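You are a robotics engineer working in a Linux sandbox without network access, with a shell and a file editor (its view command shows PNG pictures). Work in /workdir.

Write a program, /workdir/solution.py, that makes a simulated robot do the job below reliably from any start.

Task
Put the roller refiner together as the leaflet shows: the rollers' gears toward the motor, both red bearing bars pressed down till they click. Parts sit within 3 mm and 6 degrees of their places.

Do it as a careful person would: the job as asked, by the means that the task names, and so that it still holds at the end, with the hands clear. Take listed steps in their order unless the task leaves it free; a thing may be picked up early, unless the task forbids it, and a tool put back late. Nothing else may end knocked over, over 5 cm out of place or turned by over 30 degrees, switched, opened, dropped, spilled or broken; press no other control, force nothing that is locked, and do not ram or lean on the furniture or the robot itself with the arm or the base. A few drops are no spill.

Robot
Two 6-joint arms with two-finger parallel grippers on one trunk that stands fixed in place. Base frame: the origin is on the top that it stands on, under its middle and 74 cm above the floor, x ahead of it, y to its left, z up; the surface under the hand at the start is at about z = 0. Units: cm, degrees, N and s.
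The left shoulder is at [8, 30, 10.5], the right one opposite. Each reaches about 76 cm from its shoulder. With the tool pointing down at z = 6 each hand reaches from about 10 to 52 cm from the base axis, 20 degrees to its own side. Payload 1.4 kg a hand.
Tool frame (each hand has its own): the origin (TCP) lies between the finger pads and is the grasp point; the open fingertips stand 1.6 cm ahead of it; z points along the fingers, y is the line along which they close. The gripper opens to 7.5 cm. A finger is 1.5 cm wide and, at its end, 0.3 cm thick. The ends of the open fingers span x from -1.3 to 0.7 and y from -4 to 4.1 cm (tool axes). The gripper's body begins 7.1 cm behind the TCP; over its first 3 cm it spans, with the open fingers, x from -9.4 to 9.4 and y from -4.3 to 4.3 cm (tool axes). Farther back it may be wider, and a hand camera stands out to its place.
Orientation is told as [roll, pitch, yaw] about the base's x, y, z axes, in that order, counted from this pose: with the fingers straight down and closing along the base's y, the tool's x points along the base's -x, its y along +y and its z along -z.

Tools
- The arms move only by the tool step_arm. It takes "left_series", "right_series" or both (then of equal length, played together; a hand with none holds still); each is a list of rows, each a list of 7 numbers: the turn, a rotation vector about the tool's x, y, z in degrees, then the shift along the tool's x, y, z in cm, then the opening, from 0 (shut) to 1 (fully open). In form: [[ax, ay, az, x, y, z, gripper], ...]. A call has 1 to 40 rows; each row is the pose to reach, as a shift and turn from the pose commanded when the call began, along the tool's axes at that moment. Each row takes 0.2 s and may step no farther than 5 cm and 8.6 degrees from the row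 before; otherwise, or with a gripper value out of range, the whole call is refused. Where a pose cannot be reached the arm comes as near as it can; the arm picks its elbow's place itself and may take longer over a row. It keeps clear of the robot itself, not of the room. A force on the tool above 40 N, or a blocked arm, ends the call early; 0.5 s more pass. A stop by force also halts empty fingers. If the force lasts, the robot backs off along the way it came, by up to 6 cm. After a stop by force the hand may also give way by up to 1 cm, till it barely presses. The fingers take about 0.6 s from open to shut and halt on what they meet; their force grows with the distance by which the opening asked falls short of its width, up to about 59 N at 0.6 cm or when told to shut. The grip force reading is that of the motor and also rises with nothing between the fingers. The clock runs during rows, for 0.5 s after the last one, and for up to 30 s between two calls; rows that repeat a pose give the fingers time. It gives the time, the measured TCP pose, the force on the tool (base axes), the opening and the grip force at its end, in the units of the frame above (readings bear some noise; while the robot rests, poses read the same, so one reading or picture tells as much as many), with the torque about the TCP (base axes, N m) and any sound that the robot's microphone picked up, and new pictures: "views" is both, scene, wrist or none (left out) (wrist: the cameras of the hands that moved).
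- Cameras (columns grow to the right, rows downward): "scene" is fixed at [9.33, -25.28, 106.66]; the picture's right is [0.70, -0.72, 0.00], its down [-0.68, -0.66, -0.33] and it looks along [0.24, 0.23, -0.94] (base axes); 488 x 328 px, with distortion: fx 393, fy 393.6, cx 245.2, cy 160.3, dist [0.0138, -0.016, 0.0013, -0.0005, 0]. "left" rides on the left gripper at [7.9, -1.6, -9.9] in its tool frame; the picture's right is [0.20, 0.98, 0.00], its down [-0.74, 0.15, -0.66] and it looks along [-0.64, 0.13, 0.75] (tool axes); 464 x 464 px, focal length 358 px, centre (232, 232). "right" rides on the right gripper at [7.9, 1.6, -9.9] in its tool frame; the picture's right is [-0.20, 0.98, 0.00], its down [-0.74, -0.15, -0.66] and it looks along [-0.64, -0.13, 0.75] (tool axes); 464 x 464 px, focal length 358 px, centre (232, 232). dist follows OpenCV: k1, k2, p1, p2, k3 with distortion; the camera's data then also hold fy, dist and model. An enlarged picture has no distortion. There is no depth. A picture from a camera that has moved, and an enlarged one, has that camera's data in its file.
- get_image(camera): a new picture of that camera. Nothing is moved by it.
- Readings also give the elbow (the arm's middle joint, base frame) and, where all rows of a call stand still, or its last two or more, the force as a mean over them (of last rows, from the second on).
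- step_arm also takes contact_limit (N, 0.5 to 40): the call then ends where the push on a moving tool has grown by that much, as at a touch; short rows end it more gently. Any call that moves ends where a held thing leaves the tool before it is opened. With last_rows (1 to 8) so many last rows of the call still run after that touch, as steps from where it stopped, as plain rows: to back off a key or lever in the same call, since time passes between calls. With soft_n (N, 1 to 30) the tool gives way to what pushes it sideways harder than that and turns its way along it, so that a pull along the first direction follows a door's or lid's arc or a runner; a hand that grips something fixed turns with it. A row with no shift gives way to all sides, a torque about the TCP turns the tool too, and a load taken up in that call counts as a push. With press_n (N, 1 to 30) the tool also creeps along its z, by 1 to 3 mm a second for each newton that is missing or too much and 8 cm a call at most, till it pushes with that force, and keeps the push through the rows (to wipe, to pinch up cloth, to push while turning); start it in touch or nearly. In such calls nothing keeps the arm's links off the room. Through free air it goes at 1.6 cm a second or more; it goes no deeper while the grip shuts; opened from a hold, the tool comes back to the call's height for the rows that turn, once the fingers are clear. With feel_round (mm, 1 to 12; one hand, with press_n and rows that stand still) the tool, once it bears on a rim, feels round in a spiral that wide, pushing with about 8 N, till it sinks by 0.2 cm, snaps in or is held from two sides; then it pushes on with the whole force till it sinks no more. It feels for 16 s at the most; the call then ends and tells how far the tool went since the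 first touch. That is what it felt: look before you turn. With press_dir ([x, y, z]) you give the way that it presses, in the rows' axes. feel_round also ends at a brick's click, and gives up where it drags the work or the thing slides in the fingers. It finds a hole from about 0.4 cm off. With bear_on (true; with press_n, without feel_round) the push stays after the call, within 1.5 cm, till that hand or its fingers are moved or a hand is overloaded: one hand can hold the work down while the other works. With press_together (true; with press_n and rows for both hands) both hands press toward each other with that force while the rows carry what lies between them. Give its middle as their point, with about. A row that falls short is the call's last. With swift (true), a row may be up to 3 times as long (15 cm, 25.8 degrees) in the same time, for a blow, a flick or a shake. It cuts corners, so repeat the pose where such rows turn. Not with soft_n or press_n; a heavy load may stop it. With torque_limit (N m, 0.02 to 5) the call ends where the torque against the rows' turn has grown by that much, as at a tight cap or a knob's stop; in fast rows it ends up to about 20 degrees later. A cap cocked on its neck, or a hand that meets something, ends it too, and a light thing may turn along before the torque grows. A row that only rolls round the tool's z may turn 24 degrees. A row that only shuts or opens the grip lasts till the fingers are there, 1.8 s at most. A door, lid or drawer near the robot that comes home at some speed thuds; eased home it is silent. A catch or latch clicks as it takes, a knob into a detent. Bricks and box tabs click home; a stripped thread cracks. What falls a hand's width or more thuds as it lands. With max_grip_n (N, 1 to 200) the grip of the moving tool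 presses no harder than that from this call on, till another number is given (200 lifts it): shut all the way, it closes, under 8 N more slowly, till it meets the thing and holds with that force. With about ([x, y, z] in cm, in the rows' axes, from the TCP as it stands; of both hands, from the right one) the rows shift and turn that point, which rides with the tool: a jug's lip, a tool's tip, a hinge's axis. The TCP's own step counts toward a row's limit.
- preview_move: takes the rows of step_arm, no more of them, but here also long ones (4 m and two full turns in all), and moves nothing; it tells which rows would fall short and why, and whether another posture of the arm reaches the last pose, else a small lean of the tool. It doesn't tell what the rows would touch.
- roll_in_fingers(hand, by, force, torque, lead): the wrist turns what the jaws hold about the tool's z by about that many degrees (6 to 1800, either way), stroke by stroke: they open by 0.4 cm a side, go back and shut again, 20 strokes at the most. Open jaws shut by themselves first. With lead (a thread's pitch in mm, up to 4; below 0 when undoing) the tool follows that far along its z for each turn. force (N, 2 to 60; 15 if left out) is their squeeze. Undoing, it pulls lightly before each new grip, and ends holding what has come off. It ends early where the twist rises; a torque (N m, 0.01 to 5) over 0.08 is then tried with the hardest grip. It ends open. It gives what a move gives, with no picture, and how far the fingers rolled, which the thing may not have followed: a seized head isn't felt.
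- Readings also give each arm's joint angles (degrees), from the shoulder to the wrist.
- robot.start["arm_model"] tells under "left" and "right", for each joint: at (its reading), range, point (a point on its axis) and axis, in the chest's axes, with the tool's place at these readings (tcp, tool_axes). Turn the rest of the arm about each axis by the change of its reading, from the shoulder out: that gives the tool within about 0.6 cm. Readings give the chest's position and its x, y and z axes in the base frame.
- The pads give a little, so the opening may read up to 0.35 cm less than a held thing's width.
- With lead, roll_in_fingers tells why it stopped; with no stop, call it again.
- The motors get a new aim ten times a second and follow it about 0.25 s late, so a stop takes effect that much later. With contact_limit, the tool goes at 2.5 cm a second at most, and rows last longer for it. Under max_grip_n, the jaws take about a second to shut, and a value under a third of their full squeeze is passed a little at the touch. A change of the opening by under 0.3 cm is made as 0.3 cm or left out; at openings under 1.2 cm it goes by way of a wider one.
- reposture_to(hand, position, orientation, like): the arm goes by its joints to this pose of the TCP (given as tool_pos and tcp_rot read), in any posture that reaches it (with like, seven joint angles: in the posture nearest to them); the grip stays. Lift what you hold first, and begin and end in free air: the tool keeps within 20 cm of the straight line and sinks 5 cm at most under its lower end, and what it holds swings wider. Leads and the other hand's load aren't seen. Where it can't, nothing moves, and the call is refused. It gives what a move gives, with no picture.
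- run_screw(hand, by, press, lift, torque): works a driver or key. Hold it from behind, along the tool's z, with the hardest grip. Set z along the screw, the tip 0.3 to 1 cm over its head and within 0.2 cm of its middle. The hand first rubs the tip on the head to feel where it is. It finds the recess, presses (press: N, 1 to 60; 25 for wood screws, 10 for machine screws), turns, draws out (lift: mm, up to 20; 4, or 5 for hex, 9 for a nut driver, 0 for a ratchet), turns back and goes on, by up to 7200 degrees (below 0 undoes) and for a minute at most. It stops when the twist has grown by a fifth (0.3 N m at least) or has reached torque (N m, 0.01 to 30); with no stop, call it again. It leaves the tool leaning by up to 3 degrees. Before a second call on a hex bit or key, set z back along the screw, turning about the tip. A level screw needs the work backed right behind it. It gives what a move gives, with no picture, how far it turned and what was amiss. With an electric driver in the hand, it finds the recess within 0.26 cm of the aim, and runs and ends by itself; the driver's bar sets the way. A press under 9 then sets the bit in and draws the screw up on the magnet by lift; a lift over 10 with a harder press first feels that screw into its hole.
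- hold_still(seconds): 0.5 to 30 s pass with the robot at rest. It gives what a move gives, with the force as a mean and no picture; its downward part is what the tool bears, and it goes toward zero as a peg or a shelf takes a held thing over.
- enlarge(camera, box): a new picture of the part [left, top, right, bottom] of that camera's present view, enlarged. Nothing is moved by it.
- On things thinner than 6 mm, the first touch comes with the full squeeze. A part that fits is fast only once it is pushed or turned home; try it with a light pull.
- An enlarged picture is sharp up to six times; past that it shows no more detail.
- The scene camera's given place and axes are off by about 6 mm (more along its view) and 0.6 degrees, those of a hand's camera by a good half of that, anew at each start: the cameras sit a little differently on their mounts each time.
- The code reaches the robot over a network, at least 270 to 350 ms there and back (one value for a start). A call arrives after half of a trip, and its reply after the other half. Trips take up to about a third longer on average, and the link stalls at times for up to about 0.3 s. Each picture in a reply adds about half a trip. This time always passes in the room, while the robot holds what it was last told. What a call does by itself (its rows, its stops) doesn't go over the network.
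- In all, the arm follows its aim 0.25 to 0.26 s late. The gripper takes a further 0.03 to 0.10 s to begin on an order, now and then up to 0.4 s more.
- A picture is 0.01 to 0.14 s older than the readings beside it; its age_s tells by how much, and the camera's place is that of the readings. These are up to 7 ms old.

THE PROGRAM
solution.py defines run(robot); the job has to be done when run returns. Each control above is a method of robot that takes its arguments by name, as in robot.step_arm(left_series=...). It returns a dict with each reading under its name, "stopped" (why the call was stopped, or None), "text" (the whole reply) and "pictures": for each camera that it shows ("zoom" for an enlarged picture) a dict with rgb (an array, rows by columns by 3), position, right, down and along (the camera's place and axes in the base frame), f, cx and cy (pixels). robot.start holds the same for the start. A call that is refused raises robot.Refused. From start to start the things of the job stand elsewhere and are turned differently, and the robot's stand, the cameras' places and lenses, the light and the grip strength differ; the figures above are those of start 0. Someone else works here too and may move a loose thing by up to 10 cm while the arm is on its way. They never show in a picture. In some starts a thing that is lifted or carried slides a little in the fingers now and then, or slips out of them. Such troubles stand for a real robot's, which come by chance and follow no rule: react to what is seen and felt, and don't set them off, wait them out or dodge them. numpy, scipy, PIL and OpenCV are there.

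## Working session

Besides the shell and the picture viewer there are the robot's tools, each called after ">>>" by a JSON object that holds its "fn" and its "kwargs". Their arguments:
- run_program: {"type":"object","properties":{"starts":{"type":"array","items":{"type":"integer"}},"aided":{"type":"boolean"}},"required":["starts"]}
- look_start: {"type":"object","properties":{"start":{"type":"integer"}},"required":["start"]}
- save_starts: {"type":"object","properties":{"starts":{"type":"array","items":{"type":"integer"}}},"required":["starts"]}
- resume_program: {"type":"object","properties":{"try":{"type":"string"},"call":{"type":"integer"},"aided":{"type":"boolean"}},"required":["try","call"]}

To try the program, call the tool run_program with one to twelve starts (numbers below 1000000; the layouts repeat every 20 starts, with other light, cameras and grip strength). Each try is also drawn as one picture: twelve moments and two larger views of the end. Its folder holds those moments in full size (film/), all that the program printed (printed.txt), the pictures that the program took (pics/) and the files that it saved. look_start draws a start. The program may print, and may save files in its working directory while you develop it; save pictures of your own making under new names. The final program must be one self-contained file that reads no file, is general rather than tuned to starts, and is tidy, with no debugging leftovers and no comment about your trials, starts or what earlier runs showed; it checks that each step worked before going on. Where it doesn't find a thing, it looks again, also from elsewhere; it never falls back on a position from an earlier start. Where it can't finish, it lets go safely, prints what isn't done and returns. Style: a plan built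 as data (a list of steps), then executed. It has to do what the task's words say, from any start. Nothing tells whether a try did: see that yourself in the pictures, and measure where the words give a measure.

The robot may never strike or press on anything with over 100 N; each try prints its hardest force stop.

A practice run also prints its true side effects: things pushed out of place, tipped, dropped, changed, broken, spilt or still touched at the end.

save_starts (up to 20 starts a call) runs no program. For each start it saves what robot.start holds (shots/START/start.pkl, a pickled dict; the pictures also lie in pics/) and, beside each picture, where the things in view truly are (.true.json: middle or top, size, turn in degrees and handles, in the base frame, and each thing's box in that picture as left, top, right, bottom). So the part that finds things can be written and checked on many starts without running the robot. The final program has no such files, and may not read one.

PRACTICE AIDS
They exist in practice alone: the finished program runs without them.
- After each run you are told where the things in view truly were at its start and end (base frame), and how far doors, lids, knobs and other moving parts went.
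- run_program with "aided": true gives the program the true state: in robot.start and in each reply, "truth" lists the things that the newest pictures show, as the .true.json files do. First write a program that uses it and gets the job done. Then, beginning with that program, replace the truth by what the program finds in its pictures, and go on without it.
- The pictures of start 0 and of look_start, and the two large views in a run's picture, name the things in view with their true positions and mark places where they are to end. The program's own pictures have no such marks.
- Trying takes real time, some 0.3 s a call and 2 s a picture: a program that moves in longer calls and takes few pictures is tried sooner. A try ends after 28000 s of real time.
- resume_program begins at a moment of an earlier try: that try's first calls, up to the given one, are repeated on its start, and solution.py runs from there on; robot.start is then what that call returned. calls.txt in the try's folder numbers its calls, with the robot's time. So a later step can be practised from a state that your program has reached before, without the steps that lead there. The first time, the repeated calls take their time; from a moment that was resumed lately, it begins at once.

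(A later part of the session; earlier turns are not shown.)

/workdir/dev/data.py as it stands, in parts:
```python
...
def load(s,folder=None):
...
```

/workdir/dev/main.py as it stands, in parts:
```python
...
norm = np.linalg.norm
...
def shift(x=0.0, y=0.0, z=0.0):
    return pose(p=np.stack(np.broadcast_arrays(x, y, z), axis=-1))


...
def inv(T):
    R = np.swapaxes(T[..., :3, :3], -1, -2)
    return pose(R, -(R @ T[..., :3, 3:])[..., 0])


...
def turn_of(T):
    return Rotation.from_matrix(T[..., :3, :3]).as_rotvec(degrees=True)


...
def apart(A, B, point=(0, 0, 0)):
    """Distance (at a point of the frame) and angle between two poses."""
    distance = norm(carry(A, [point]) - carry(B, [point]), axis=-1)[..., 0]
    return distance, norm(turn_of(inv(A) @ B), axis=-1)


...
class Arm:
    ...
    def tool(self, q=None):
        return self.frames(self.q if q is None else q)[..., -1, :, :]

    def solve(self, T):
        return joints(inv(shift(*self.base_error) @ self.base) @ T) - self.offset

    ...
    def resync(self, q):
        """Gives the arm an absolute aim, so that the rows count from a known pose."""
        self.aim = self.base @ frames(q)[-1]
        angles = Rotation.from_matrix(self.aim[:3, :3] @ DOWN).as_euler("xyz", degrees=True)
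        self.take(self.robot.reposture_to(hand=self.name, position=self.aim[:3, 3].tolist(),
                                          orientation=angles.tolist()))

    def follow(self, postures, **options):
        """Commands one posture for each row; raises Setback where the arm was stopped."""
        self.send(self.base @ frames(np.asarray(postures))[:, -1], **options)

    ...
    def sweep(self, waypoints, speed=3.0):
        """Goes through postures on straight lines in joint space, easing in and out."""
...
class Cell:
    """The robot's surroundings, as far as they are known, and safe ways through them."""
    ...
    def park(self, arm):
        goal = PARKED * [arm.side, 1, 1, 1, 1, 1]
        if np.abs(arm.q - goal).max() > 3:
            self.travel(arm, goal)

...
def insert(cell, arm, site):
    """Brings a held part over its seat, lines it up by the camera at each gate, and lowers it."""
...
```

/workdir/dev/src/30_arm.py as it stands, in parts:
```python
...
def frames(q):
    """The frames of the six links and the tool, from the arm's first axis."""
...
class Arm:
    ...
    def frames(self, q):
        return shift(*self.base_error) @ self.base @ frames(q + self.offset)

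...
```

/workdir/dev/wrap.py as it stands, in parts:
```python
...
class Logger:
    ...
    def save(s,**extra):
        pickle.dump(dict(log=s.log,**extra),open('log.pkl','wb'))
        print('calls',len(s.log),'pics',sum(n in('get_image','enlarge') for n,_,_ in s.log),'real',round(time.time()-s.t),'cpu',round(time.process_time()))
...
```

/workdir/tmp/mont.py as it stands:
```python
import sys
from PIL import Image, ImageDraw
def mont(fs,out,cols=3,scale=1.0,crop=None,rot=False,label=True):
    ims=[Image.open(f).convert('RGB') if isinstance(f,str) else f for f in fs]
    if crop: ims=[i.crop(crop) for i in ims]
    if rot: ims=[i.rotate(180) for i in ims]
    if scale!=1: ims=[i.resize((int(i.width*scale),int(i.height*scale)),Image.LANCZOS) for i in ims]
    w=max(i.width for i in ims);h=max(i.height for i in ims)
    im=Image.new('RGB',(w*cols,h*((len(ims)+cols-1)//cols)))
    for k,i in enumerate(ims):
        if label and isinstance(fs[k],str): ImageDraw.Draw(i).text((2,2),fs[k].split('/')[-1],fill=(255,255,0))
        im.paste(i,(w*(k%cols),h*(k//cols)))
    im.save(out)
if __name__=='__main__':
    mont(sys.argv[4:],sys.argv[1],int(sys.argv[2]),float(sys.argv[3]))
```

```bash
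cd /workdir; cat > tmp/a.py <<'E'
from data import *
from scipy.optimize import least_squares
for s in (0,1,2):
    D=pickle.load(open(f'runs/016_start{s}/log.pkl','rb'));O=D['out'];cmd=O[1:,0];prev=O[:-1,2:].mean(1);q=O[1:,2:].mean(1)
    def pred(x):return np.clip(prev,cmd+x[:6]-x[6:],cmd+x[:6]+x[6:])
    x=least_squares(lambda x:(pred(x)-q).ravel(),np.r_[np.zeros(6),np.full(6,.3)],loss='soft_l1',f_scale=.1).x
    P=m.frames(pred(x))[:,-1];Q=m.frames(q)[:,-1];C=m.frames(cmd)[:,-1]
    print(s,'sag',x[:6],'d',x[6:],'res',(pred(x)-q).std(0),'cart res',(P-Q)[:,:3,3].std(0),'cmd err mean',(Q-C)[:,:3,3].mean(0),'sd',(Q-C)[:,:3,3].std(0),m.turn_of(Q@m.inv(C)).std(0))
    if s==0:
        for k in range(24):print((C[k+1]-C[k])[:3,3],(Q[k+1]-Q[k])[:3,3],(Q-C)[k+1,:3,3],m.turn_of(Q@m.inv(C))[k+1],(q-pred(x))[k+1])
print(D['log'][10][2]['left_tool_pos'],D['log'][10][2]['left_tcp_rot'],D['log'][10][2].keys())
E
./py tmp/a.py
```

```text
0 sag [0.03 0.02 0.07 0.04 0.09 0.03] d [0.09 0.61 0.24 0.22 0.25 0.21] res [0.09 0.18 0.31 0.22 0.12 0.15] cart res [0.07 0.08 0.14] cmd err mean [-0.    0.02 -0.11] sd [0.11 0.13 0.41] [0.49 0.36 0.24]
[-0.56 -0.26  0.36] [-0.47 -0.31  0.05] [0.02 0.16 0.07] [-0.12 -0.04  0.03] [ 0.02  0.14  0.24 -0.08  0.08 -0.15]
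[-0.22 -0.16  0.04] [-0.22 -0.19  0.1 ] [0.03 0.13 0.12] [-0.15 -0.31  0.34] [-0.12 -0.05  0.15 -0.05 -0.19 -0.04]
[-0.56 -0.35  0.5 ] [-0.4  -0.29  0.05] [ 0.18  0.19 -0.32] [0.4  0.11 0.43] [ 0.13 -0.02  0.1   0.01 -0.01  0.06]
[2.31 4.47 1.6 ] [2.23 4.23 1.32] [ 0.1  -0.04 -0.6 ] [ 0.27 -0.02  0.1 ] [ 0.07 -0.64  1.08 -0.99 -0.03  0.19]
[-0.1  -0.04  0.3 ] [-0.14 -0.01  0.24] [ 0.05 -0.02 -0.66] [ 0.57  0.54 -0.05] [-0.01  0.06  0.32 -0.16 -0.06 -0.16]
[-0.06 -0.08  0.16] [-0.06 -0.02  0.03] [ 0.06  0.04 -0.79] [ 0.85  0.66 -0.22] [ 0.05 -0.15  0.49 -0.17  0.03  0.09]
[ 0.37 -0.55 -1.02] [ 0.24 -0.35  0.13] [-0.08  0.24  0.35] [ 0.04 -0.41 -0.02] [ 0.03 -0.05 -0.1  -0.11 -0.16 -0.06]
[0.15 0.21 0.06] [0.1  0.05 0.01] [-0.12  0.08  0.29] [-0.18 -0.05 -0.08] [ 0.01  0.06 -0.09  0.06 -0.06 -0.25]
[ 0.09 -0.29  0.12] [ 0.14 -0.3   0.02] [-0.07  0.06  0.2 ] [-0.15 -0.1  -0.24] [-0.05  0.12  0.02 -0.31  0.07  0.07]
[-0.   -1.97  0.28] [ 0.19 -1.84  0.29] [0.12 0.19 0.21] [-0.03 -0.36  0.29] [ 0.02  0.29 -0.24 -0.09 -0.16 -0.22]
[-0.22 -0.1  -0.32] [-0.31 -0.15 -0.32] [0.04 0.14 0.21] [-0.21 -0.27 -0.06] [-0.    0.    0.57 -0.13  0.08 -0.02]
[ 0.    0.11 -0.06] [-0.    0.06 -0.04] [0.03 0.09 0.23] [-0.13 -0.13 -0.2 ] [ 0.    0.14 -0.15  0.22 -0.21  0.07]
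[ 0.52  0.08 -0.35] [ 0.25 -0.01 -0.09] [-0.24 -0.01  0.49] [-0.65 -0.29 -0.08] [-0.16 -0.17  0.06 -0.32 -0.02 -0.02]
[ 0.08 -0.05 -0.07] [ 0.06  0.   -0.12] [-0.26  0.04  0.45] [-0.14 -0.44 -0.52] [-0.23 -0.13  0.09 -0.09  0.03  0.13]
[ 0.   -0.05  0.2 ] [ 0.08 -0.01 -0.13] [-0.19  0.08  0.12] [-0.03  0.14 -0.24] [-0.    0.23 -0.1   0.18  0.02  0.02]
[-0.67  0.59 -3.42] [-0.32  0.42 -3.06] [ 0.16 -0.09  0.48] [-0.76 -0.09 -0.24] [ 0.15  0.42 -0.48  0.11  0.18  0.11]
[0.34 0.22 0.2 ] [ 0.19  0.18 -0.04] [ 0.   -0.13  0.24] [-0.61  0.1  -0.14] [ 0.15 -0.04 -0.14 -0.07  0.13  0.06]
[0.04 0.02 0.17] [-0.01  0.01 -0.17] [-0.05 -0.13 -0.1 ] [-0.31  0.07  0.03] [-0.19  0.01  0.42 -0.3  -0.18 -0.03]
[ 0.42 -0.14  2.57] [ 0.42 -0.15  1.74] [-0.04 -0.15 -0.92] [ 1.07  0.56 -0.02] [-0.15  0.38 -0.09  0.21 -0.05 -0.36]
[-0.19 -0.33  0.01] [-0.1  -0.16  0.28] [ 0.05  0.03 -0.65] [0.83 0.6  0.22] [-0.05  0.17 -0.39  0.11 -0.01  0.01]
[-0.04 -0.21 -0.01] [-0.1  -0.15  0.09] [-0.01  0.08 -0.55] [0.88 0.69 0.1 ] [-0.04  0.1  -0.13  0.4  -0.07 -0.07]
[-1.03  0.81  2.97] [-1.05  0.61  2.92] [-0.03 -0.12 -0.59] [0.23 0.81 0.14] [-0.06 -0.1  -0.03  0.18  0.09 -0.22]
[0.04 0.03 0.  ] [ 0.01 -0.01  0.07] [-0.06 -0.16 -0.53] [ 0.34  0.7  -0.17] [ 0.01 -0.03 -0.08 -0.01  0.08  0.07]
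[0.24 0.01 0.26] [0.16 0.03 0.24] [-0.15 -0.13 -0.55] [0.38 0.85 0.07] [-0.03 -0.02 -0.3   0.13  0.01 -0.27]
1 sag [-0.04  0.05  0.12  0.    0.03 -0.04] d [0.25 0.8  0.35 0.3  0.32 0.21] res [0.09 0.17 0.33 0.28 0.13 0.13] cart res [0.06 0.08 0.17] cmd err mean [-0.01  0.02 -0.12] sd [0.13 0.18 0.41] [0.51 0.34 0.27]
2 sag [-0.05 -0.    0.36 -0.12 -0.04  0.01] d [0.16 0.7  0.28 0.34 0.33 0.3 ] res [0.1  0.18 0.31 0.2  0.13 0.13] cart res [0.08 0.07 0.14] cmd err mean [-0.04  0.02 -0.14] sd [0.12 0.15 0.42] [0.49 0.37 0.27]
[33.68, -8.69, 18.84] [-13.5, -38.3, 7.2] dict_keys(['stopped', 'text', 'time', 'left_tool_pos', 'left_tcp_rot', 'left_wrist_force', 'left_moment', 'left_opening', 'left_grasp_force', 'left_joint angles', 'left_elbow', 'right_tool_pos', 'right_tcp_rot', 'right_wrist_force', 'right_moment', 'right_opening', 'right_grasp_force', 'right_joint angles', 'right_elbow', "left joints allow a turn about the tool's z of", 'chest position', 'chest axes', 'truth', 'pictures'])
```

```bash
cd /workdir; cat > solution.py <<'E'
import sys,os;sys.path.insert(0,'/workdir/dev')
import main as m, numpy as np, wrap
def run(robot):
    s0=int(os.getcwd().split('start')[-1]);mode=s0//20
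    r=wrap.Logger(robot);c=m.Cell(r);a=c.arms[0];out=[];rng=np.random.default_rng(1)
    try:
        for b in c.arms:b.resync(b.solve(m.shift(z=2)@b.tool()));c.park(b)
        q=np.array([-60.,25,65,60,-28,-55]);a.sweep([q]);cmd=q.copy()
        for k in range(44):
            s=[.3,.3,1,.3,.3,2.5][k%6];old=cmd
            cmd=cmd+rng.normal(size=6)*s-(cmd-q)*.1*s
            if mode==0:a.follow(np.linspace(old,cmd,13)[1:])
            if mode==1:
                amp=np.array([.4,.9,.6,.5,.5,.4]);t=np.arange(1,13)
                a.follow(np.vstack([np.linspace(old,cmd,3)[1:],cmd+amp*((-1.)**t*(1-t/12))[:,None]]))
            if mode==2:
                a.follow([cmd,cmd])
            row=[cmd.copy(),a.q]
            if mode==2:a.follow([cmd]*3);row.append(a.q);a.follow([cmd]*3)
            row.append(a.q)
            out.append(row)
    finally:r.save(out=np.array(out))
E
sed -i 's/for s in (0,1,2)/for s in (0,20,40)/; s/016_/017_/; s/if s==0:/if s==0 and 0:/; $d' tmp/a.py
```

```text
(no output)
```

>>> {"fn": "run_program", "kwargs": {"starts": [0,20,40], "aided": true}}

```text
start 0: the program ran to its end; ended at 158 s after 49 calls; force stops 0; side effects: none; picture: runs/017_start0/film.png
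truly, at the start (base frame, cm): drip pan middle [30.3, 23.0, 1.7], turned -90.0 degrees; refiner roller middle [42.6, 16.0, 4.0], turned -90.0 degrees; refiner roller middle [42.6, 23.0, 4.0], turned -90.0 degrees; refiner roller middle [42.6, 30.0, 4.0], turned -90.0 degrees; feed hopper middle [45.2, -21.7, 3.0], turned -66.0 degrees; take-off chute middle [49.5, -39.2, 1.7], turned 82.0 degrees; bearing bar middle [36.3, -25.3, 1.5], turned -99.0 degrees; bearing bar middle [15.2, -9.2, 0.6], turned -123.0 degrees; roller refiner middle [38.1, -2.1, 6.2], turned -90.0 degrees; roller kit board middle [37.5, -2.5, 2.2], turned -90.0 degrees; refiner leaflet middle [65.5, 1.2, 13.3], turned -93.0 degrees
truly, at the end (base frame, cm): drip pan middle [30.3, 23.0, 1.7], turned -90.0 degrees; refiner roller middle [42.6, 16.0, 4.0], turned -90.0 degrees; refiner roller middle [42.6, 23.0, 4.0], turned -90.0 degrees; refiner roller middle [42.6, 30.0, 4.0], turned -90.0 degrees; feed hopper middle [45.2, -21.7, 3.0], turned -66.0 degrees; take-off chute middle [49.5, -39.2, 1.7], turned 82.0 degrees; bearing bar middle [36.3, -25.3, 1.5], turned -99.0 degrees; bearing bar middle [15.2, -9.2, 0.6], turned -123.0 degrees; roller refiner middle [38.1, -2.1, 6.2], turned -90.0 degrees; roller kit board middle [37.5, -2.5, 2.2], turned -90.0 degrees; refiner leaflet middle [65.5, 1.2, 13.3], turned -93.0 degrees
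calls 50 pics 0 real 148 cpu 1

start 20: the program ran to its end; ended at 175 s after 49 calls; force stops 0; side effects: none; picture: runs/017_start20/film.png
truly, at the start (base frame, cm): drip pan middle [30.3, 23.0, 1.7], turned -90.0 degrees; refiner roller middle [42.6, 16.0, 4.0], turned -90.0 degrees; refiner roller middle [42.6, 23.0, 4.0], turned -90.0 degrees; refiner roller middle [42.6, 30.0, 4.0], turned -90.0 degrees; feed hopper middle [45.2, -21.7, 3.0], turned -66.0 degrees; take-off chute middle [49.5, -39.2, 1.7], turned 82.0 degrees; bearing bar middle [36.3, -25.3, 1.5], turned -99.0 degrees; bearing bar middle [15.2, -9.2, 0.6], turned -123.0 degrees; roller refiner middle [38.1, -2.1, 6.2], turned -90.0 degrees; roller kit board middle [37.5, -2.5, 2.2], turned -90.0 degrees; refiner leaflet middle [65.5, 1.2, 13.3], turned -93.0 degrees
truly, at the end (base frame, cm): drip pan middle [30.3, 23.0, 1.7], turned -90.0 degrees; refiner roller middle [42.6, 16.0, 4.0], turned -90.0 degrees; refiner roller middle [42.6, 23.0, 4.0], turned -90.0 degrees; refiner roller middle [42.6, 30.0, 4.0], turned -90.0 degrees; feed hopper middle [45.2, -21.7, 3.0], turned -66.0 degrees; take-off chute middle [49.5, -39.2, 1.7], turned 82.0 degrees; bearing bar middle [15.2, -9.2, 0.6], turned -123.0 degrees; roller refiner middle [38.1, -2.1, 6.2], turned -90.0 degrees; roller kit board middle [37.5, -2.5, 2.2], turned -90.0 degrees; refiner leaflet middle [65.5, 1.2, 13.3], turned -93.0 degrees
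calls 50 pics 0 real 166 cpu 1

start 40: the program crashed; ended at 87 s after 57 calls; force stops 0; side effects: none; picture: runs/017_start40/film.png
truly, at the start (base frame, cm): drip pan middle [30.3, 23.0, 1.7], turned -90.0 degrees; refiner roller middle [42.6, 16.0, 4.0], turned -90.0 degrees; refiner roller middle [42.6, 23.0, 4.0], turned -90.0 degrees; refiner roller middle [42.6, 30.0, 4.0], turned -90.0 degrees; feed hopper middle [45.2, -21.7, 3.0], turned -66.0 degrees; take-off chute middle [49.5, -39.2, 1.7], turned 82.0 degrees; bearing bar middle [36.3, -25.3, 1.5], turned -99.0 degrees; bearing bar middle [15.2, -9.2, 0.6], turned -123.0 degrees; roller refiner middle [38.1, -2.1, 6.2], turned -90.0 degrees; roller kit board middle [37.5, -2.5, 2.2], turned -90.0 degrees; refiner leaflet middle [65.5, 1.2, 13.3], turned -93.0 degrees
truly, at the end (base frame, cm): drip pan middle [30.3, 23.0, 1.7], turned -90.0 degrees; refiner roller middle [42.6, 16.0, 4.0], turned -90.0 degrees; refiner roller middle [42.6, 23.0, 4.0], turned -90.0 degrees; refiner roller middle [42.6, 30.0, 4.0], turned -90.0 degrees; take-off chute middle [49.5, -39.2, 1.7], turned 82.0 degrees; bearing bar middle [15.2, -9.2, 0.6], turned -123.0 degrees; roller refiner middle [38.1, -2.1, 6.2], turned -90.0 degrees; roller kit board middle [37.5, -2.5, 2.2], turned -90.0 degrees; refiner leaflet middle [65.5, 1.2, 13.3], turned -93.0 degrees
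calls 58 pics 0 real 82 cpu 1
Traceback (most recent call last):
  File "solution.py", line 17, in run
    a.follow([cmd,cmd])
    ~~~~~~~~^^^^^^^^^^^
  File "/workdir/dev/main.py", line 480, in follow
    self.send(self.base @ frames(np.asarray(postures))[:, -1], **options)
    ~~~~~~~~~^^^^^^^^^^^^^^^^^^^^^^^^^^^^^^^^^^^^^^^^^^^^^^^^^^^^^^^^^^^^
  File "/workdir/dev/main.py", line 489, in send
    reply = self.robot.step_arm(views="none", **{self.name + "_series": rows.tolist()}, **options)
  File "/workdir/dev/wrap.py", line 8, in call
    try:r=f(**k)
          ~^^^^^
Refused: row 1 steps farther than a row can; nothing moved
```

```bash
cd /workdir; cat >> tmp/a.py <<'E'
    if s==0:
        for k in range(20):print('dcmd',cmd[k]-O[k,0],'dq',q[k]-prev[k],'lag',cmd[k]-q[k],(m.frames(pred(x))-m.frames(q))[k,-1,:3,3])
    if s==40:print((m.frames(O[:,3])-m.frames(O[:,1]))[:,-1,:3,3].std(0))
E
./py tmp/a.py
```

```text
0 sag [0.04 0.11 0.05 0.1  0.14 0.07] d [0.14 0.63 0.23 0.3  0.2  0.16] res [0.07 0.17 0.29 0.2  0.12 0.13] cart res [0.05 0.07 0.14] cmd err mean [-0.01  0.01 -0.13] sd [0.13 0.12 0.38] [0.46 0.29 0.23]
dcmd [-0.16  0.17  0.11  0.1   0.    0.16] dq [-0.04  0.51 -0.51  0.22  0.04  0.08] lag [-0.18  0.33  0.03 -0.21 -0.36 -0.04] [-0.01  0.03  0.01]
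dcmd [-0.73 -0.2  -0.5   0.63  0.01 -0.32] dq [-0.68  0.1  -0.34  0.34 -0.04 -0.43] lag [-0.23  0.03 -0.13  0.08 -0.31  0.07] [-0.05 -0.    0.  ]
dcmd [-0.21 -0.08  0.01 -0.09  0.38  0.3 ] dq [-0.22  0.01 -0.04 -0.06  0.04  0.44] lag [-0.23 -0.06 -0.08  0.05  0.02 -0.06] [-0.04  0.   -0.02]
dcmd [-0.78 -0.57 -0.04 -0.13  0.04  0.06] dq [-0.77 -0.06 -0.3   0.06  0.15  0.  ] lag [-0.24 -0.58  0.18 -0.15 -0.08 -0.01] [-0.03  0.04 -0.2 ]
dcmd [ 5.74 -2.67 -0.86  5.08  1.44  1.57] dq [ 5.44 -2.45 -0.37  4.8   1.35  1.48] lag [ 0.06 -0.79 -0.31  0.13  0.01  0.09] [ 0.   -0.03  0.07]
dcmd [-0.27 -0.4   0.09 -0.12 -0.43 -0.26] dq [-0.12 -0.98  0.28 -0.5  -0.09 -0.01] lag [-0.09 -0.22 -0.51  0.51 -0.33 -0.17] [ 0.04  0.07 -0.31]
dcmd [-0.13 -0.18  0.   -0.12 -0.04 -0.2 ] dq [-0.11  0.06 -0.11  0.05 -0.01 -0.01] lag [-0.1  -0.45 -0.4   0.33 -0.37 -0.35] [0.03 0.06 0.09]
dcmd [ 0.24  1.26  0.43 -1.31  0.56 -0.65] dq [ 0.1   0.24  0.03 -0.41  0.23 -0.86] lag [ 0.04  0.57  0.01 -0.57 -0.03 -0.14] [ 0.03 -0.07  0.01]
dcmd [ 0.15 -0.25  0.29 -0.11 -0.44 -0.12] dq [ 0.09  0.04  0.    0.   -0.06 -0.11] lag [ 0.1   0.28  0.3  -0.68 -0.42 -0.15] [ 0.06 -0.04  0.02]
dcmd [-0.1   0.16 -0.28 -0.44  0.01 -0.16] dq [-0.03  0.17 -0.02 -0.73 -0.   -0.19] lag [ 0.02  0.27  0.04 -0.39 -0.41 -0.12] [0.01 0.07 0.12]
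dcmd [-0.37  2.53 -3.96 -0.13  2.61 -0.87] dq [-0.14  2.29 -3.5  -0.28  2.26 -0.79] lag [-0.21  0.51 -0.42 -0.25 -0.06 -0.2 ] [-0.01  0.03  0.07]
dcmd [-0.35  0.23  0.21  0.18 -0.24 -0.43] dq [-0.37 -0.06  0.15 -0.43 -0.04 -0.2 ] lag [-0.18  0.79 -0.35  0.36 -0.26 -0.43] [-0.06  0.04 -0.2 ]
dcmd [-0.13 -0.14  0.36 -0.04 -0.61 -0.33] dq [-0.17  0.12  0.03  0.08 -0.48 -0.66] lag [-0.14  0.53 -0.02  0.24 -0.39 -0.1 ] [0.03 0.04 0.  ]
dcmd [ 0.58  0.67 -0.24 -0.31  0.09  0.58] dq [ 0.32  0.54  0.39 -0.28 -0.06  0.34] lag [ 0.12  0.66 -0.65  0.22 -0.25  0.13] [ 0.01 -0.    0.07]
dcmd [ 0.16  0.05  0.1  -0.16  0.21 -0.66] dq [ 0.12 -0.04  0.09 -0.02  0.05 -0.18] lag [ 0.15  0.75 -0.63  0.07 -0.08 -0.35] [ 0.12 -0.07  0.03]
dcmd [-0.15 -0.01 -0.3   0.02 -0.31  0.29] dq [-0.09  0.34 -0.61  0.1  -0.07 -0.05] lag [ 0.09  0.39 -0.33 -0.01 -0.33  0.  ] [0.07 0.02 0.15]
dcmd [-1.21  1.47  4.17  0.3  -3.08 -3.56] dq [-0.86  1.52  3.61  0.12 -2.91 -3.11] lag [-0.25  0.35  0.22  0.17 -0.5  -0.45] [-0.02 -0.01  0.13]
dcmd [ 0.45 -0.1  -0.2  -0.04 -0.07  0.39] dq [ 0.2   0.02  0.33 -0.22 -0.31 -0.09] lag [-0.    0.23 -0.3   0.35 -0.26  0.03] [-0.08 -0.06  0.17]
dcmd [-0.07 -0.06 -0.2   0.05 -0.32  0.32] dq [-0.02 -0.    0.    0.05 -0.11  0.14] lag [-0.06  0.17 -0.5   0.35 -0.47  0.21] [0.04 0.04 0.11]
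dcmd [ 1.25 -1.74 -2.4   0.32  2.54 -0.63] dq [ 1.06 -0.65 -2.56  0.64  1.8  -0.4 ] lag [ 0.13 -0.91 -0.33  0.03  0.27 -0.02] [ 0.   -0.05  0.18]
20 sag [-0.    0.01  0.04  0.33  0.05 -0.02] d [ 0.03  0.02  0.04 -0.3   0.01  0.03] res [0.07 0.12 0.33 0.23 0.08 0.1 ] cart res [0.05 0.05 0.13] cmd err mean [-0.02  0.01 -0.06] sd [0.05 0.05 0.13] [0.14 0.08 0.1 ]
40 sag [-0.12  0.06 -0.04 -0.02  0.02 -0.01] d [0.16 0.56 0.36 0.18 0.2  0.13] res [0.04 0.13 0.21 0.15 0.09 0.11] cart res [0.04 0.04 0.1 ] cmd err mean [-0.09 -0.    0.09] sd [0.12 0.1  0.42] [0.43 0.3  0.26]
[0.02 0.04 0.18]
```

```bash
cd /workdir
cat > solution.py <<'E'
import sys,os;sys.path.insert(0,'/workdir/dev')
import main as m, numpy as np, wrap
def run(robot):
    s0=int(os.getcwd().split('start')[-1]);mode=s0//20
    r=wrap.Logger(robot);c=m.Cell(r);a=c.arms[0];out=[];rng=np.random.default_rng(1)
    d=np.array([.2,.6,.33,.28,.27,.22]);amp=np.array([.4,.9,.6,.5,.5,.4])
    def dec(n,s=1):t=np.arange(n);return s*amp*((-1.)**t*(1-t/n))[:,None]
    try:
        for b in c.arms:b.resync(b.solve(m.shift(z=2)@b.tool()));c.park(b)
        for q in ([-60.,25,65,60,-28,-55],[-45,15,70,75,10,40],[-20,-5,100,65,0,0],[-50,30,50,70,-40,30],[-30,10,75,50,30,-80]):
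            q=np.array(q,float);a.sweep([q]);a.follow(q+dec(10));T=a.tool(q);out.append([q,a.q]);old=q
            for k in range(1,7):
                q=a.solve(m.shift(z=-.5*k)@T);ramp=np.linspace(old,q,4)[1:];sg=np.clip((q-old)/.15,-1,1);alt=np.array([1,-1,1,-1])[:,None]
                if mode==0:a.follow(ramp)
                if mode==1:a.follow(ramp+d*sg)
                if mode==2:a.follow(np.vstack([ramp,q])+alt*amp*np.array([1,1,.8,.6])[:,None])
                if mode==3:a.follow(np.vstack([ramp,[q]*3])+dec(6))
                if mode==4:a.follow(np.vstack([ramp,[q]*5])+dec(8,1.3))
                if mode==5:a.follow(np.vstack([ramp,[q]*3])+dec(6,.6)+.5*d*sg)
                out.append([q,a.q]);old=q
    finally:r.save(out=np.array(out))
E
cat > tmp/a.py <<'E'
from data import *
for s in range(0,120,20):
    O=pickle.load(open(f'runs/018_start{s}/log.pkl','rb'))['out'].reshape(-1,7,2,6);F=m.frames(O)[...,-1,:,:];E=(F[:,:,1]-F[:,:,0])[...,:3,3];A=m.apart(F[:,:,1].reshape(-1,4,4),F[:,:,0].reshape(-1,4,4))[1].reshape(-1,7)
    print(s//20,'start',np.sqrt((E[:,0]**2).mean(0)),'steps rms',np.sqrt((E[:,1:]**2).mean((0,1))),'max h',m.norm(E[:,1:,:2],axis=2).max().round(2),'step-to-step',np.sqrt((np.diff(E[:,1:],axis=1)**2).mean((0,1))/2),'ang',A[:,1:].mean().round(2),'mean z',E[:,1:,2].mean(1))
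E
```

```text
(no output)
```

>>> {"fn": "run_program", "kwargs": {"starts": [0,20,40,60,80,100], "aided": true}}

```text
start 0: the program ran to its end; ended at 90 s after 44 calls; force stops 0; side effects: none; picture: runs/018_start0/film.png
truly, at the start (base frame, cm): drip pan middle [30.3, 23.0, 1.7], turned -90.0 degrees; refiner roller middle [42.6, 16.0, 4.0], turned -90.0 degrees; refiner roller middle [42.6, 23.0, 4.0], turned -90.0 degrees; refiner roller middle [42.6, 30.0, 4.0], turned -90.0 degrees; feed hopper middle [45.2, -21.7, 3.0], turned -66.0 degrees; take-off chute middle [49.5, -39.2, 1.7], turned 82.0 degrees; bearing bar middle [36.3, -25.3, 1.5], turned -99.0 degrees; bearing bar middle [15.2, -9.2, 0.6], turned -123.0 degrees; roller refiner middle [38.1, -2.1, 6.2], turned -90.0 degrees; roller kit board middle [37.5, -2.5, 2.2], turned -90.0 degrees; refiner leaflet middle [65.5, 1.2, 13.3], turned -93.0 degrees
truly, at the end (base frame, cm): drip pan middle [30.3, 23.0, 1.7], turned -90.0 degrees; refiner roller middle [42.6, 16.0, 4.0], turned -90.0 degrees; refiner roller middle [42.6, 23.0, 4.0], turned -90.0 degrees; refiner roller middle [42.6, 30.0, 4.0], turned -90.0 degrees; feed hopper middle [45.2, -21.7, 3.0], turned -66.0 degrees; take-off chute middle [49.5, -39.2, 1.7], turned 82.0 degrees; bearing bar middle [36.3, -25.3, 1.5], turned -99.0 degrees; bearing bar middle [15.2, -9.2, 0.6], turned -123.0 degrees; roller refiner middle [38.1, -2.1, 6.2], turned -90.0 degrees; roller kit board middle [37.5, -2.5, 2.2], turned -90.0 degrees; refiner leaflet middle [65.5, 1.2, 13.3], turned -93.0 degrees
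calls 45 pics 0 real 85 cpu 1

start 20: the program ran to its end; ended at 89 s after 44 calls; force stops 0; side effects: none; picture: runs/018_start20/film.png
truly, at the start (base frame, cm): drip pan middle [30.3, 23.0, 1.7], turned -90.0 degrees; refiner roller middle [42.6, 16.0, 4.0], turned -90.0 degrees; refiner roller middle [42.6, 23.0, 4.0], turned -90.0 degrees; refiner roller middle [42.6, 30.0, 4.0], turned -90.0 degrees; feed hopper middle [45.2, -21.7, 3.0], turned -66.0 degrees; take-off chute middle [49.5, -39.2, 1.7], turned 82.0 degrees; bearing bar middle [36.3, -25.3, 1.5], turned -99.0 degrees; bearing bar middle [15.2, -9.2, 0.6], turned -123.0 degrees; roller refiner middle [38.1, -2.1, 6.2], turned -90.0 degrees; roller kit board middle [37.5, -2.5, 2.2], turned -90.0 degrees; refiner leaflet middle [65.5, 1.2, 13.3], turned -93.0 degrees
truly, at the end (base frame, cm): drip pan middle [30.3, 23.0, 1.7], turned -90.0 degrees; refiner roller middle [42.6, 16.0, 4.0], turned -90.0 degrees; refiner roller middle [42.6, 23.0, 4.0], turned -90.0 degrees; refiner roller middle [42.6, 30.0, 4.0], turned -90.0 degrees; feed hopper middle [45.2, -21.7, 3.0], turned -66.0 degrees; take-off chute middle [49.5, -39.2, 1.7], turned 82.0 degrees; bearing bar middle [15.2, -9.2, 0.6], turned -123.0 degrees; roller refiner middle [38.1, -2.1, 6.2], turned -90.0 degrees; roller kit board middle [37.5, -2.5, 2.2], turned -90.0 degrees; refiner leaflet middle [65.5, 1.2, 13.3], turned -93.0 degrees
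calls 45 pics 0 real 77 cpu 1

start 40: the program ran to its end; ended at 96 s after 44 calls; force stops 0; side effects: none; picture: runs/018_start40/film.png
truly, at the start (base frame, cm): drip pan middle [30.3, 23.0, 1.7], turned -90.0 degrees; refiner roller middle [42.6, 16.0, 4.0], turned -90.0 degrees; refiner roller middle [42.6, 23.0, 4.0], turned -90.0 degrees; refiner roller middle [42.6, 30.0, 4.0], turned -90.0 degrees; feed hopper middle [45.2, -21.7, 3.0], turned -66.0 degrees; take-off chute middle [49.5, -39.2, 1.7], turned 82.0 degrees; bearing bar middle [36.3, -25.3, 1.5], turned -99.0 degrees; bearing bar middle [15.2, -9.2, 0.6], turned -123.0 degrees; roller refiner middle [38.1, -2.1, 6.2], turned -90.0 degrees; roller kit board middle [37.5, -2.5, 2.2], turned -90.0 degrees; refiner leaflet middle [65.5, 1.2, 13.3], turned -93.0 degrees
truly, at the end (base frame, cm): drip pan middle [30.3, 23.0, 1.7], turned -90.0 degrees; refiner roller middle [42.6, 16.0, 4.0], turned -90.0 degrees; refiner roller middle [42.6, 23.0, 4.0], turned -90.0 degrees; refiner roller middle [42.6, 30.0, 4.0], turned -90.0 degrees; take-off chute middle [49.5, -39.2, 1.7], turned 82.0 degrees; bearing bar middle [15.2, -9.2, 0.6], turned -123.0 degrees; roller refiner middle [38.1, -2.1, 6.2], turned -90.0 degrees; roller kit board middle [37.5, -2.5, 2.2], turned -90.0 degrees; refiner leaflet middle [65.5, 1.2, 13.3], turned -93.0 degrees
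calls 45 pics 0 real 89 cpu 1

start 60: the program ran to its end; ended at 107 s after 44 calls; force stops 0; side effects: none; picture: runs/018_start60/film.png
truly, at the start (base frame, cm): drip pan middle [30.3, 23.0, 1.7], turned -90.0 degrees; refiner roller middle [42.6, 16.0, 4.0], turned -90.0 degrees; refiner roller middle [42.6, 23.0, 4.0], turned -90.0 degrees; refiner roller middle [42.6, 30.0, 4.0], turned -90.0 degrees; feed hopper middle [45.2, -21.7, 3.0], turned -66.0 degrees; take-off chute middle [49.5, -39.2, 1.7], turned 82.0 degrees; bearing bar middle [36.3, -25.3, 1.5], turned -99.0 degrees; bearing bar middle [15.2, -9.2, 0.6], turned -123.0 degrees; roller refiner middle [38.1, -2.1, 6.2], turned -90.0 degrees; roller kit board middle [37.5, -2.5, 2.2], turned -90.0 degrees; refiner leaflet middle [65.5, 1.2, 13.3], turned -93.0 degrees
truly, at the end (base frame, cm): drip pan middle [30.3, 23.0, 1.7], turned -90.0 degrees; refiner roller middle [42.6, 16.0, 4.0], turned -90.0 degrees; refiner roller middle [42.6, 23.0, 4.0], turned -90.0 degrees; refiner roller middle [42.6, 30.0, 4.0], turned -90.0 degrees; feed hopper middle [45.2, -21.7, 3.0], turned -66.0 degrees; take-off chute middle [49.5, -39.2, 1.7], turned 82.0 degrees; bearing bar middle [36.3, -25.3, 1.5], turned -99.0 degrees; roller refiner middle [38.1, -2.1, 6.2], turned -90.0 degrees; roller kit board middle [37.5, -2.5, 2.2], turned -90.0 degrees; refiner leaflet middle [65.5, 1.2, 13.3], turned -93.0 degrees
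calls 45 pics 0 real 99 cpu 1

start 80: the program ran to its end; ended at 117 s after 44 calls; force stops 0; side effects: none; picture: runs/018_start80/film.png
truly, at the start (base frame, cm): drip pan middle [30.3, 23.0, 1.7], turned -90.0 degrees; refiner roller middle [42.6, 16.0, 4.0], turned -90.0 degrees; refiner roller middle [42.6, 23.0, 4.0], turned -90.0 degrees; refiner roller middle [42.6, 30.0, 4.0], turned -90.0 degrees; feed hopper middle [45.2, -21.7, 3.0], turned -66.0 degrees; take-off chute middle [49.5, -39.2, 1.7], turned 82.0 degrees; bearing bar middle [36.3, -25.3, 1.5], turned -99.0 degrees; bearing bar middle [15.2, -9.2, 0.6], turned -123.0 degrees; roller refiner middle [38.1, -2.1, 6.2], turned -90.0 degrees; roller kit board middle [37.5, -2.5, 2.2], turned -90.0 degrees; refiner leaflet middle [65.5, 1.2, 13.3], turned -93.0 degrees
truly, at the end (base frame, cm): drip pan middle [30.3, 23.0, 1.7], turned -90.0 degrees; refiner roller middle [42.6, 16.0, 4.0], turned -90.0 degrees; refiner roller middle [42.6, 23.0, 4.0], turned -90.0 degrees; refiner roller middle [42.6, 30.0, 4.0], turned -90.0 degrees; take-off chute middle [49.5, -39.2, 1.7], turned 82.0 degrees; bearing bar middle [36.3, -25.3, 1.5], turned -99.0 degrees; bearing bar middle [15.2, -9.2, 0.6], turned -123.0 degrees; roller refiner middle [38.1, -2.1, 6.2], turned -90.0 degrees; roller kit board middle [37.5, -2.5, 2.2], turned -90.0 degrees; refiner leaflet middle [65.5, 1.2, 13.3], turned -93.0 degrees
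calls 45 pics 0 real 110 cpu 1

start 100: the program ran to its end; ended at 107 s after 44 calls; force stops 0; side effects: none; picture: runs/018_start100/film.png
truly, at the start (base frame, cm): drip pan middle [30.3, 23.0, 1.7], turned -90.0 degrees; refiner roller middle [42.6, 16.0, 4.0], turned -90.0 degrees; refiner roller middle [42.6, 23.0, 4.0], turned -90.0 degrees; refiner roller middle [42.6, 30.0, 4.0], turned -90.0 degrees; feed hopper middle [45.2, -21.7, 3.0], turned -66.0 degrees; take-off chute middle [49.5, -39.2, 1.7], turned 82.0 degrees; bearing bar middle [36.3, -25.3, 1.5], turned -99.0 degrees; bearing bar middle [15.2, -9.2, 0.6], turned -123.0 degrees; roller refiner middle [38.1, -2.1, 6.2], turned -90.0 degrees; roller kit board middle [37.5, -2.5, 2.2], turned -90.0 degrees; refiner leaflet middle [65.5, 1.2, 13.3], turned -93.0 degrees
truly, at the end (base frame, cm): drip pan middle [30.3, 23.0, 1.7], turned -90.0 degrees; refiner roller middle [42.6, 16.0, 4.0], turned -90.0 degrees; refiner roller middle [42.6, 23.0, 4.0], turned -90.0 degrees; refiner roller middle [42.6, 30.0, 4.0], turned -90.0 degrees; feed hopper middle [45.2, -21.7, 3.0], turned -66.0 degrees; take-off chute middle [49.5, -39.2, 1.7], turned 82.0 degrees; bearing bar middle [36.3, -25.3, 1.5], turned -99.0 degrees; bearing bar middle [15.2, -9.2, 0.6], turned -123.0 degrees; roller refiner middle [38.1, -2.1, 6.2], turned -90.0 degrees; roller kit board middle [37.5, -2.5, 2.2], turned -90.0 degrees; refiner leaflet middle [65.5, 1.2, 13.3], turned -93.0 degrees
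calls 45 pics 0 real 103 cpu 1
```

```bash
cd /workdir; ./py tmp/a.py
```

```text
0 start [0.05 0.03 0.14] steps rms [0.07 0.08 0.3 ] max h 0.21 step-to-step [0.03 0.03 0.11] ang 0.64 mean z [-0.36 -0.18  0.06 -0.39 -0.25]
1 start [0.04 0.04 0.24] steps rms [0.05 0.05 0.11] max h 0.13 step-to-step [0.03 0.04 0.06] ang 0.35 mean z [ 0.01 -0.02  0.13 -0.15 -0.06]
2 start [0.05 0.09 0.15] steps rms [0.07 0.12 0.18] max h 0.26 step-to-step [0.07 0.06 0.15] ang 0.33 mean z [0.09 0.12 0.07 0.08 0.11]
3 start [0.11 0.09 0.12] steps rms [0.07 0.09 0.19] max h 0.19 step-to-step [0.07 0.06 0.16] ang 0.3 mean z [-0.12 -0.02  0.08 -0.21 -0.03]
4 start [0.04 0.07 0.18] steps rms [0.07 0.08 0.11] max h 0.21 step-to-step [0.06 0.06 0.09] ang 0.22 mean z [-0.08 -0.04  0.04 -0.09 -0.08]
5 start [0.06 0.05 0.17] steps rms [0.05 0.05 0.16] max h 0.12 step-to-step [0.04 0.04 0.11] ang 0.25 mean z [-0.17 -0.02  0.12 -0.19 -0.02]
```

```bash
cd /workdir && wc -l dev/src/*.py && ls runs | tail -20 && ls tmp | head -100
```

```text
  219 dev/src/10_geometry.py
  136 dev/src/20_models.py
  188 dev/src/30_arm.py
  260 dev/src/40_vision.py
   78 dev/src/50_calibration.py
  117 dev/src/55_parts.py
  198 dev/src/60_cell.py
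  113 dev/src/65_survey.py
  171 dev/src/70_planner.py
  142 dev/src/80_skills.py
   41 dev/src/90_plan.py
 1663 total
013_start16
013_start17
013_start18
013_start19
014_start0
015_start0
015_start1
015_start2
016_start0
016_start1
016_start2
017_start0
017_start20
017_start40
018_start0
018_start100
018_start20
018_start40
018_start60
018_start80
a.py
b1.py
b2.py
ba.py
calib.pkl
cams8.pkl
e1.py
e1b.py
e1c.py
e2.py
f1.py
f2.py
f3.py
f4.py
g1.py
g2.py
g3.py
g3b.py
g4.py
g5.py
g6.py
k.py
m0.png
m1.png
mont.py
o1.txt
o2.txt
p_bar.pkl
p_chute.pkl
p_grip.pkl
p_grip2.pkl
p_grip3.pkl
p_hopper.pkl
p_pan.pkl
p_refiner.pkl
p_roller.pkl
parts0.pkl
parts1.pkl
parts10.pkl
parts11.pkl
parts12.pkl
parts13.pkl
parts14.pkl
parts15.pkl
parts16.pkl
parts17.pkl
parts18.pkl
parts2.pkl
parts3.pkl
parts4.pkl
parts5.pkl
parts6.pkl
parts7.pkl
parts8.pkl
parts9.pkl
sheet.py
sight.pkl
t1.py
t10.py
t11.py
t12.py
t13.py
t14.png
t14.py
t15.png
t16.py
t17.py
t18.py
t2.py
t3.py
t4.py
t5.py
t6.png
t6.py
t7.png
t7.py
t8.py
t9.py
z.png
```

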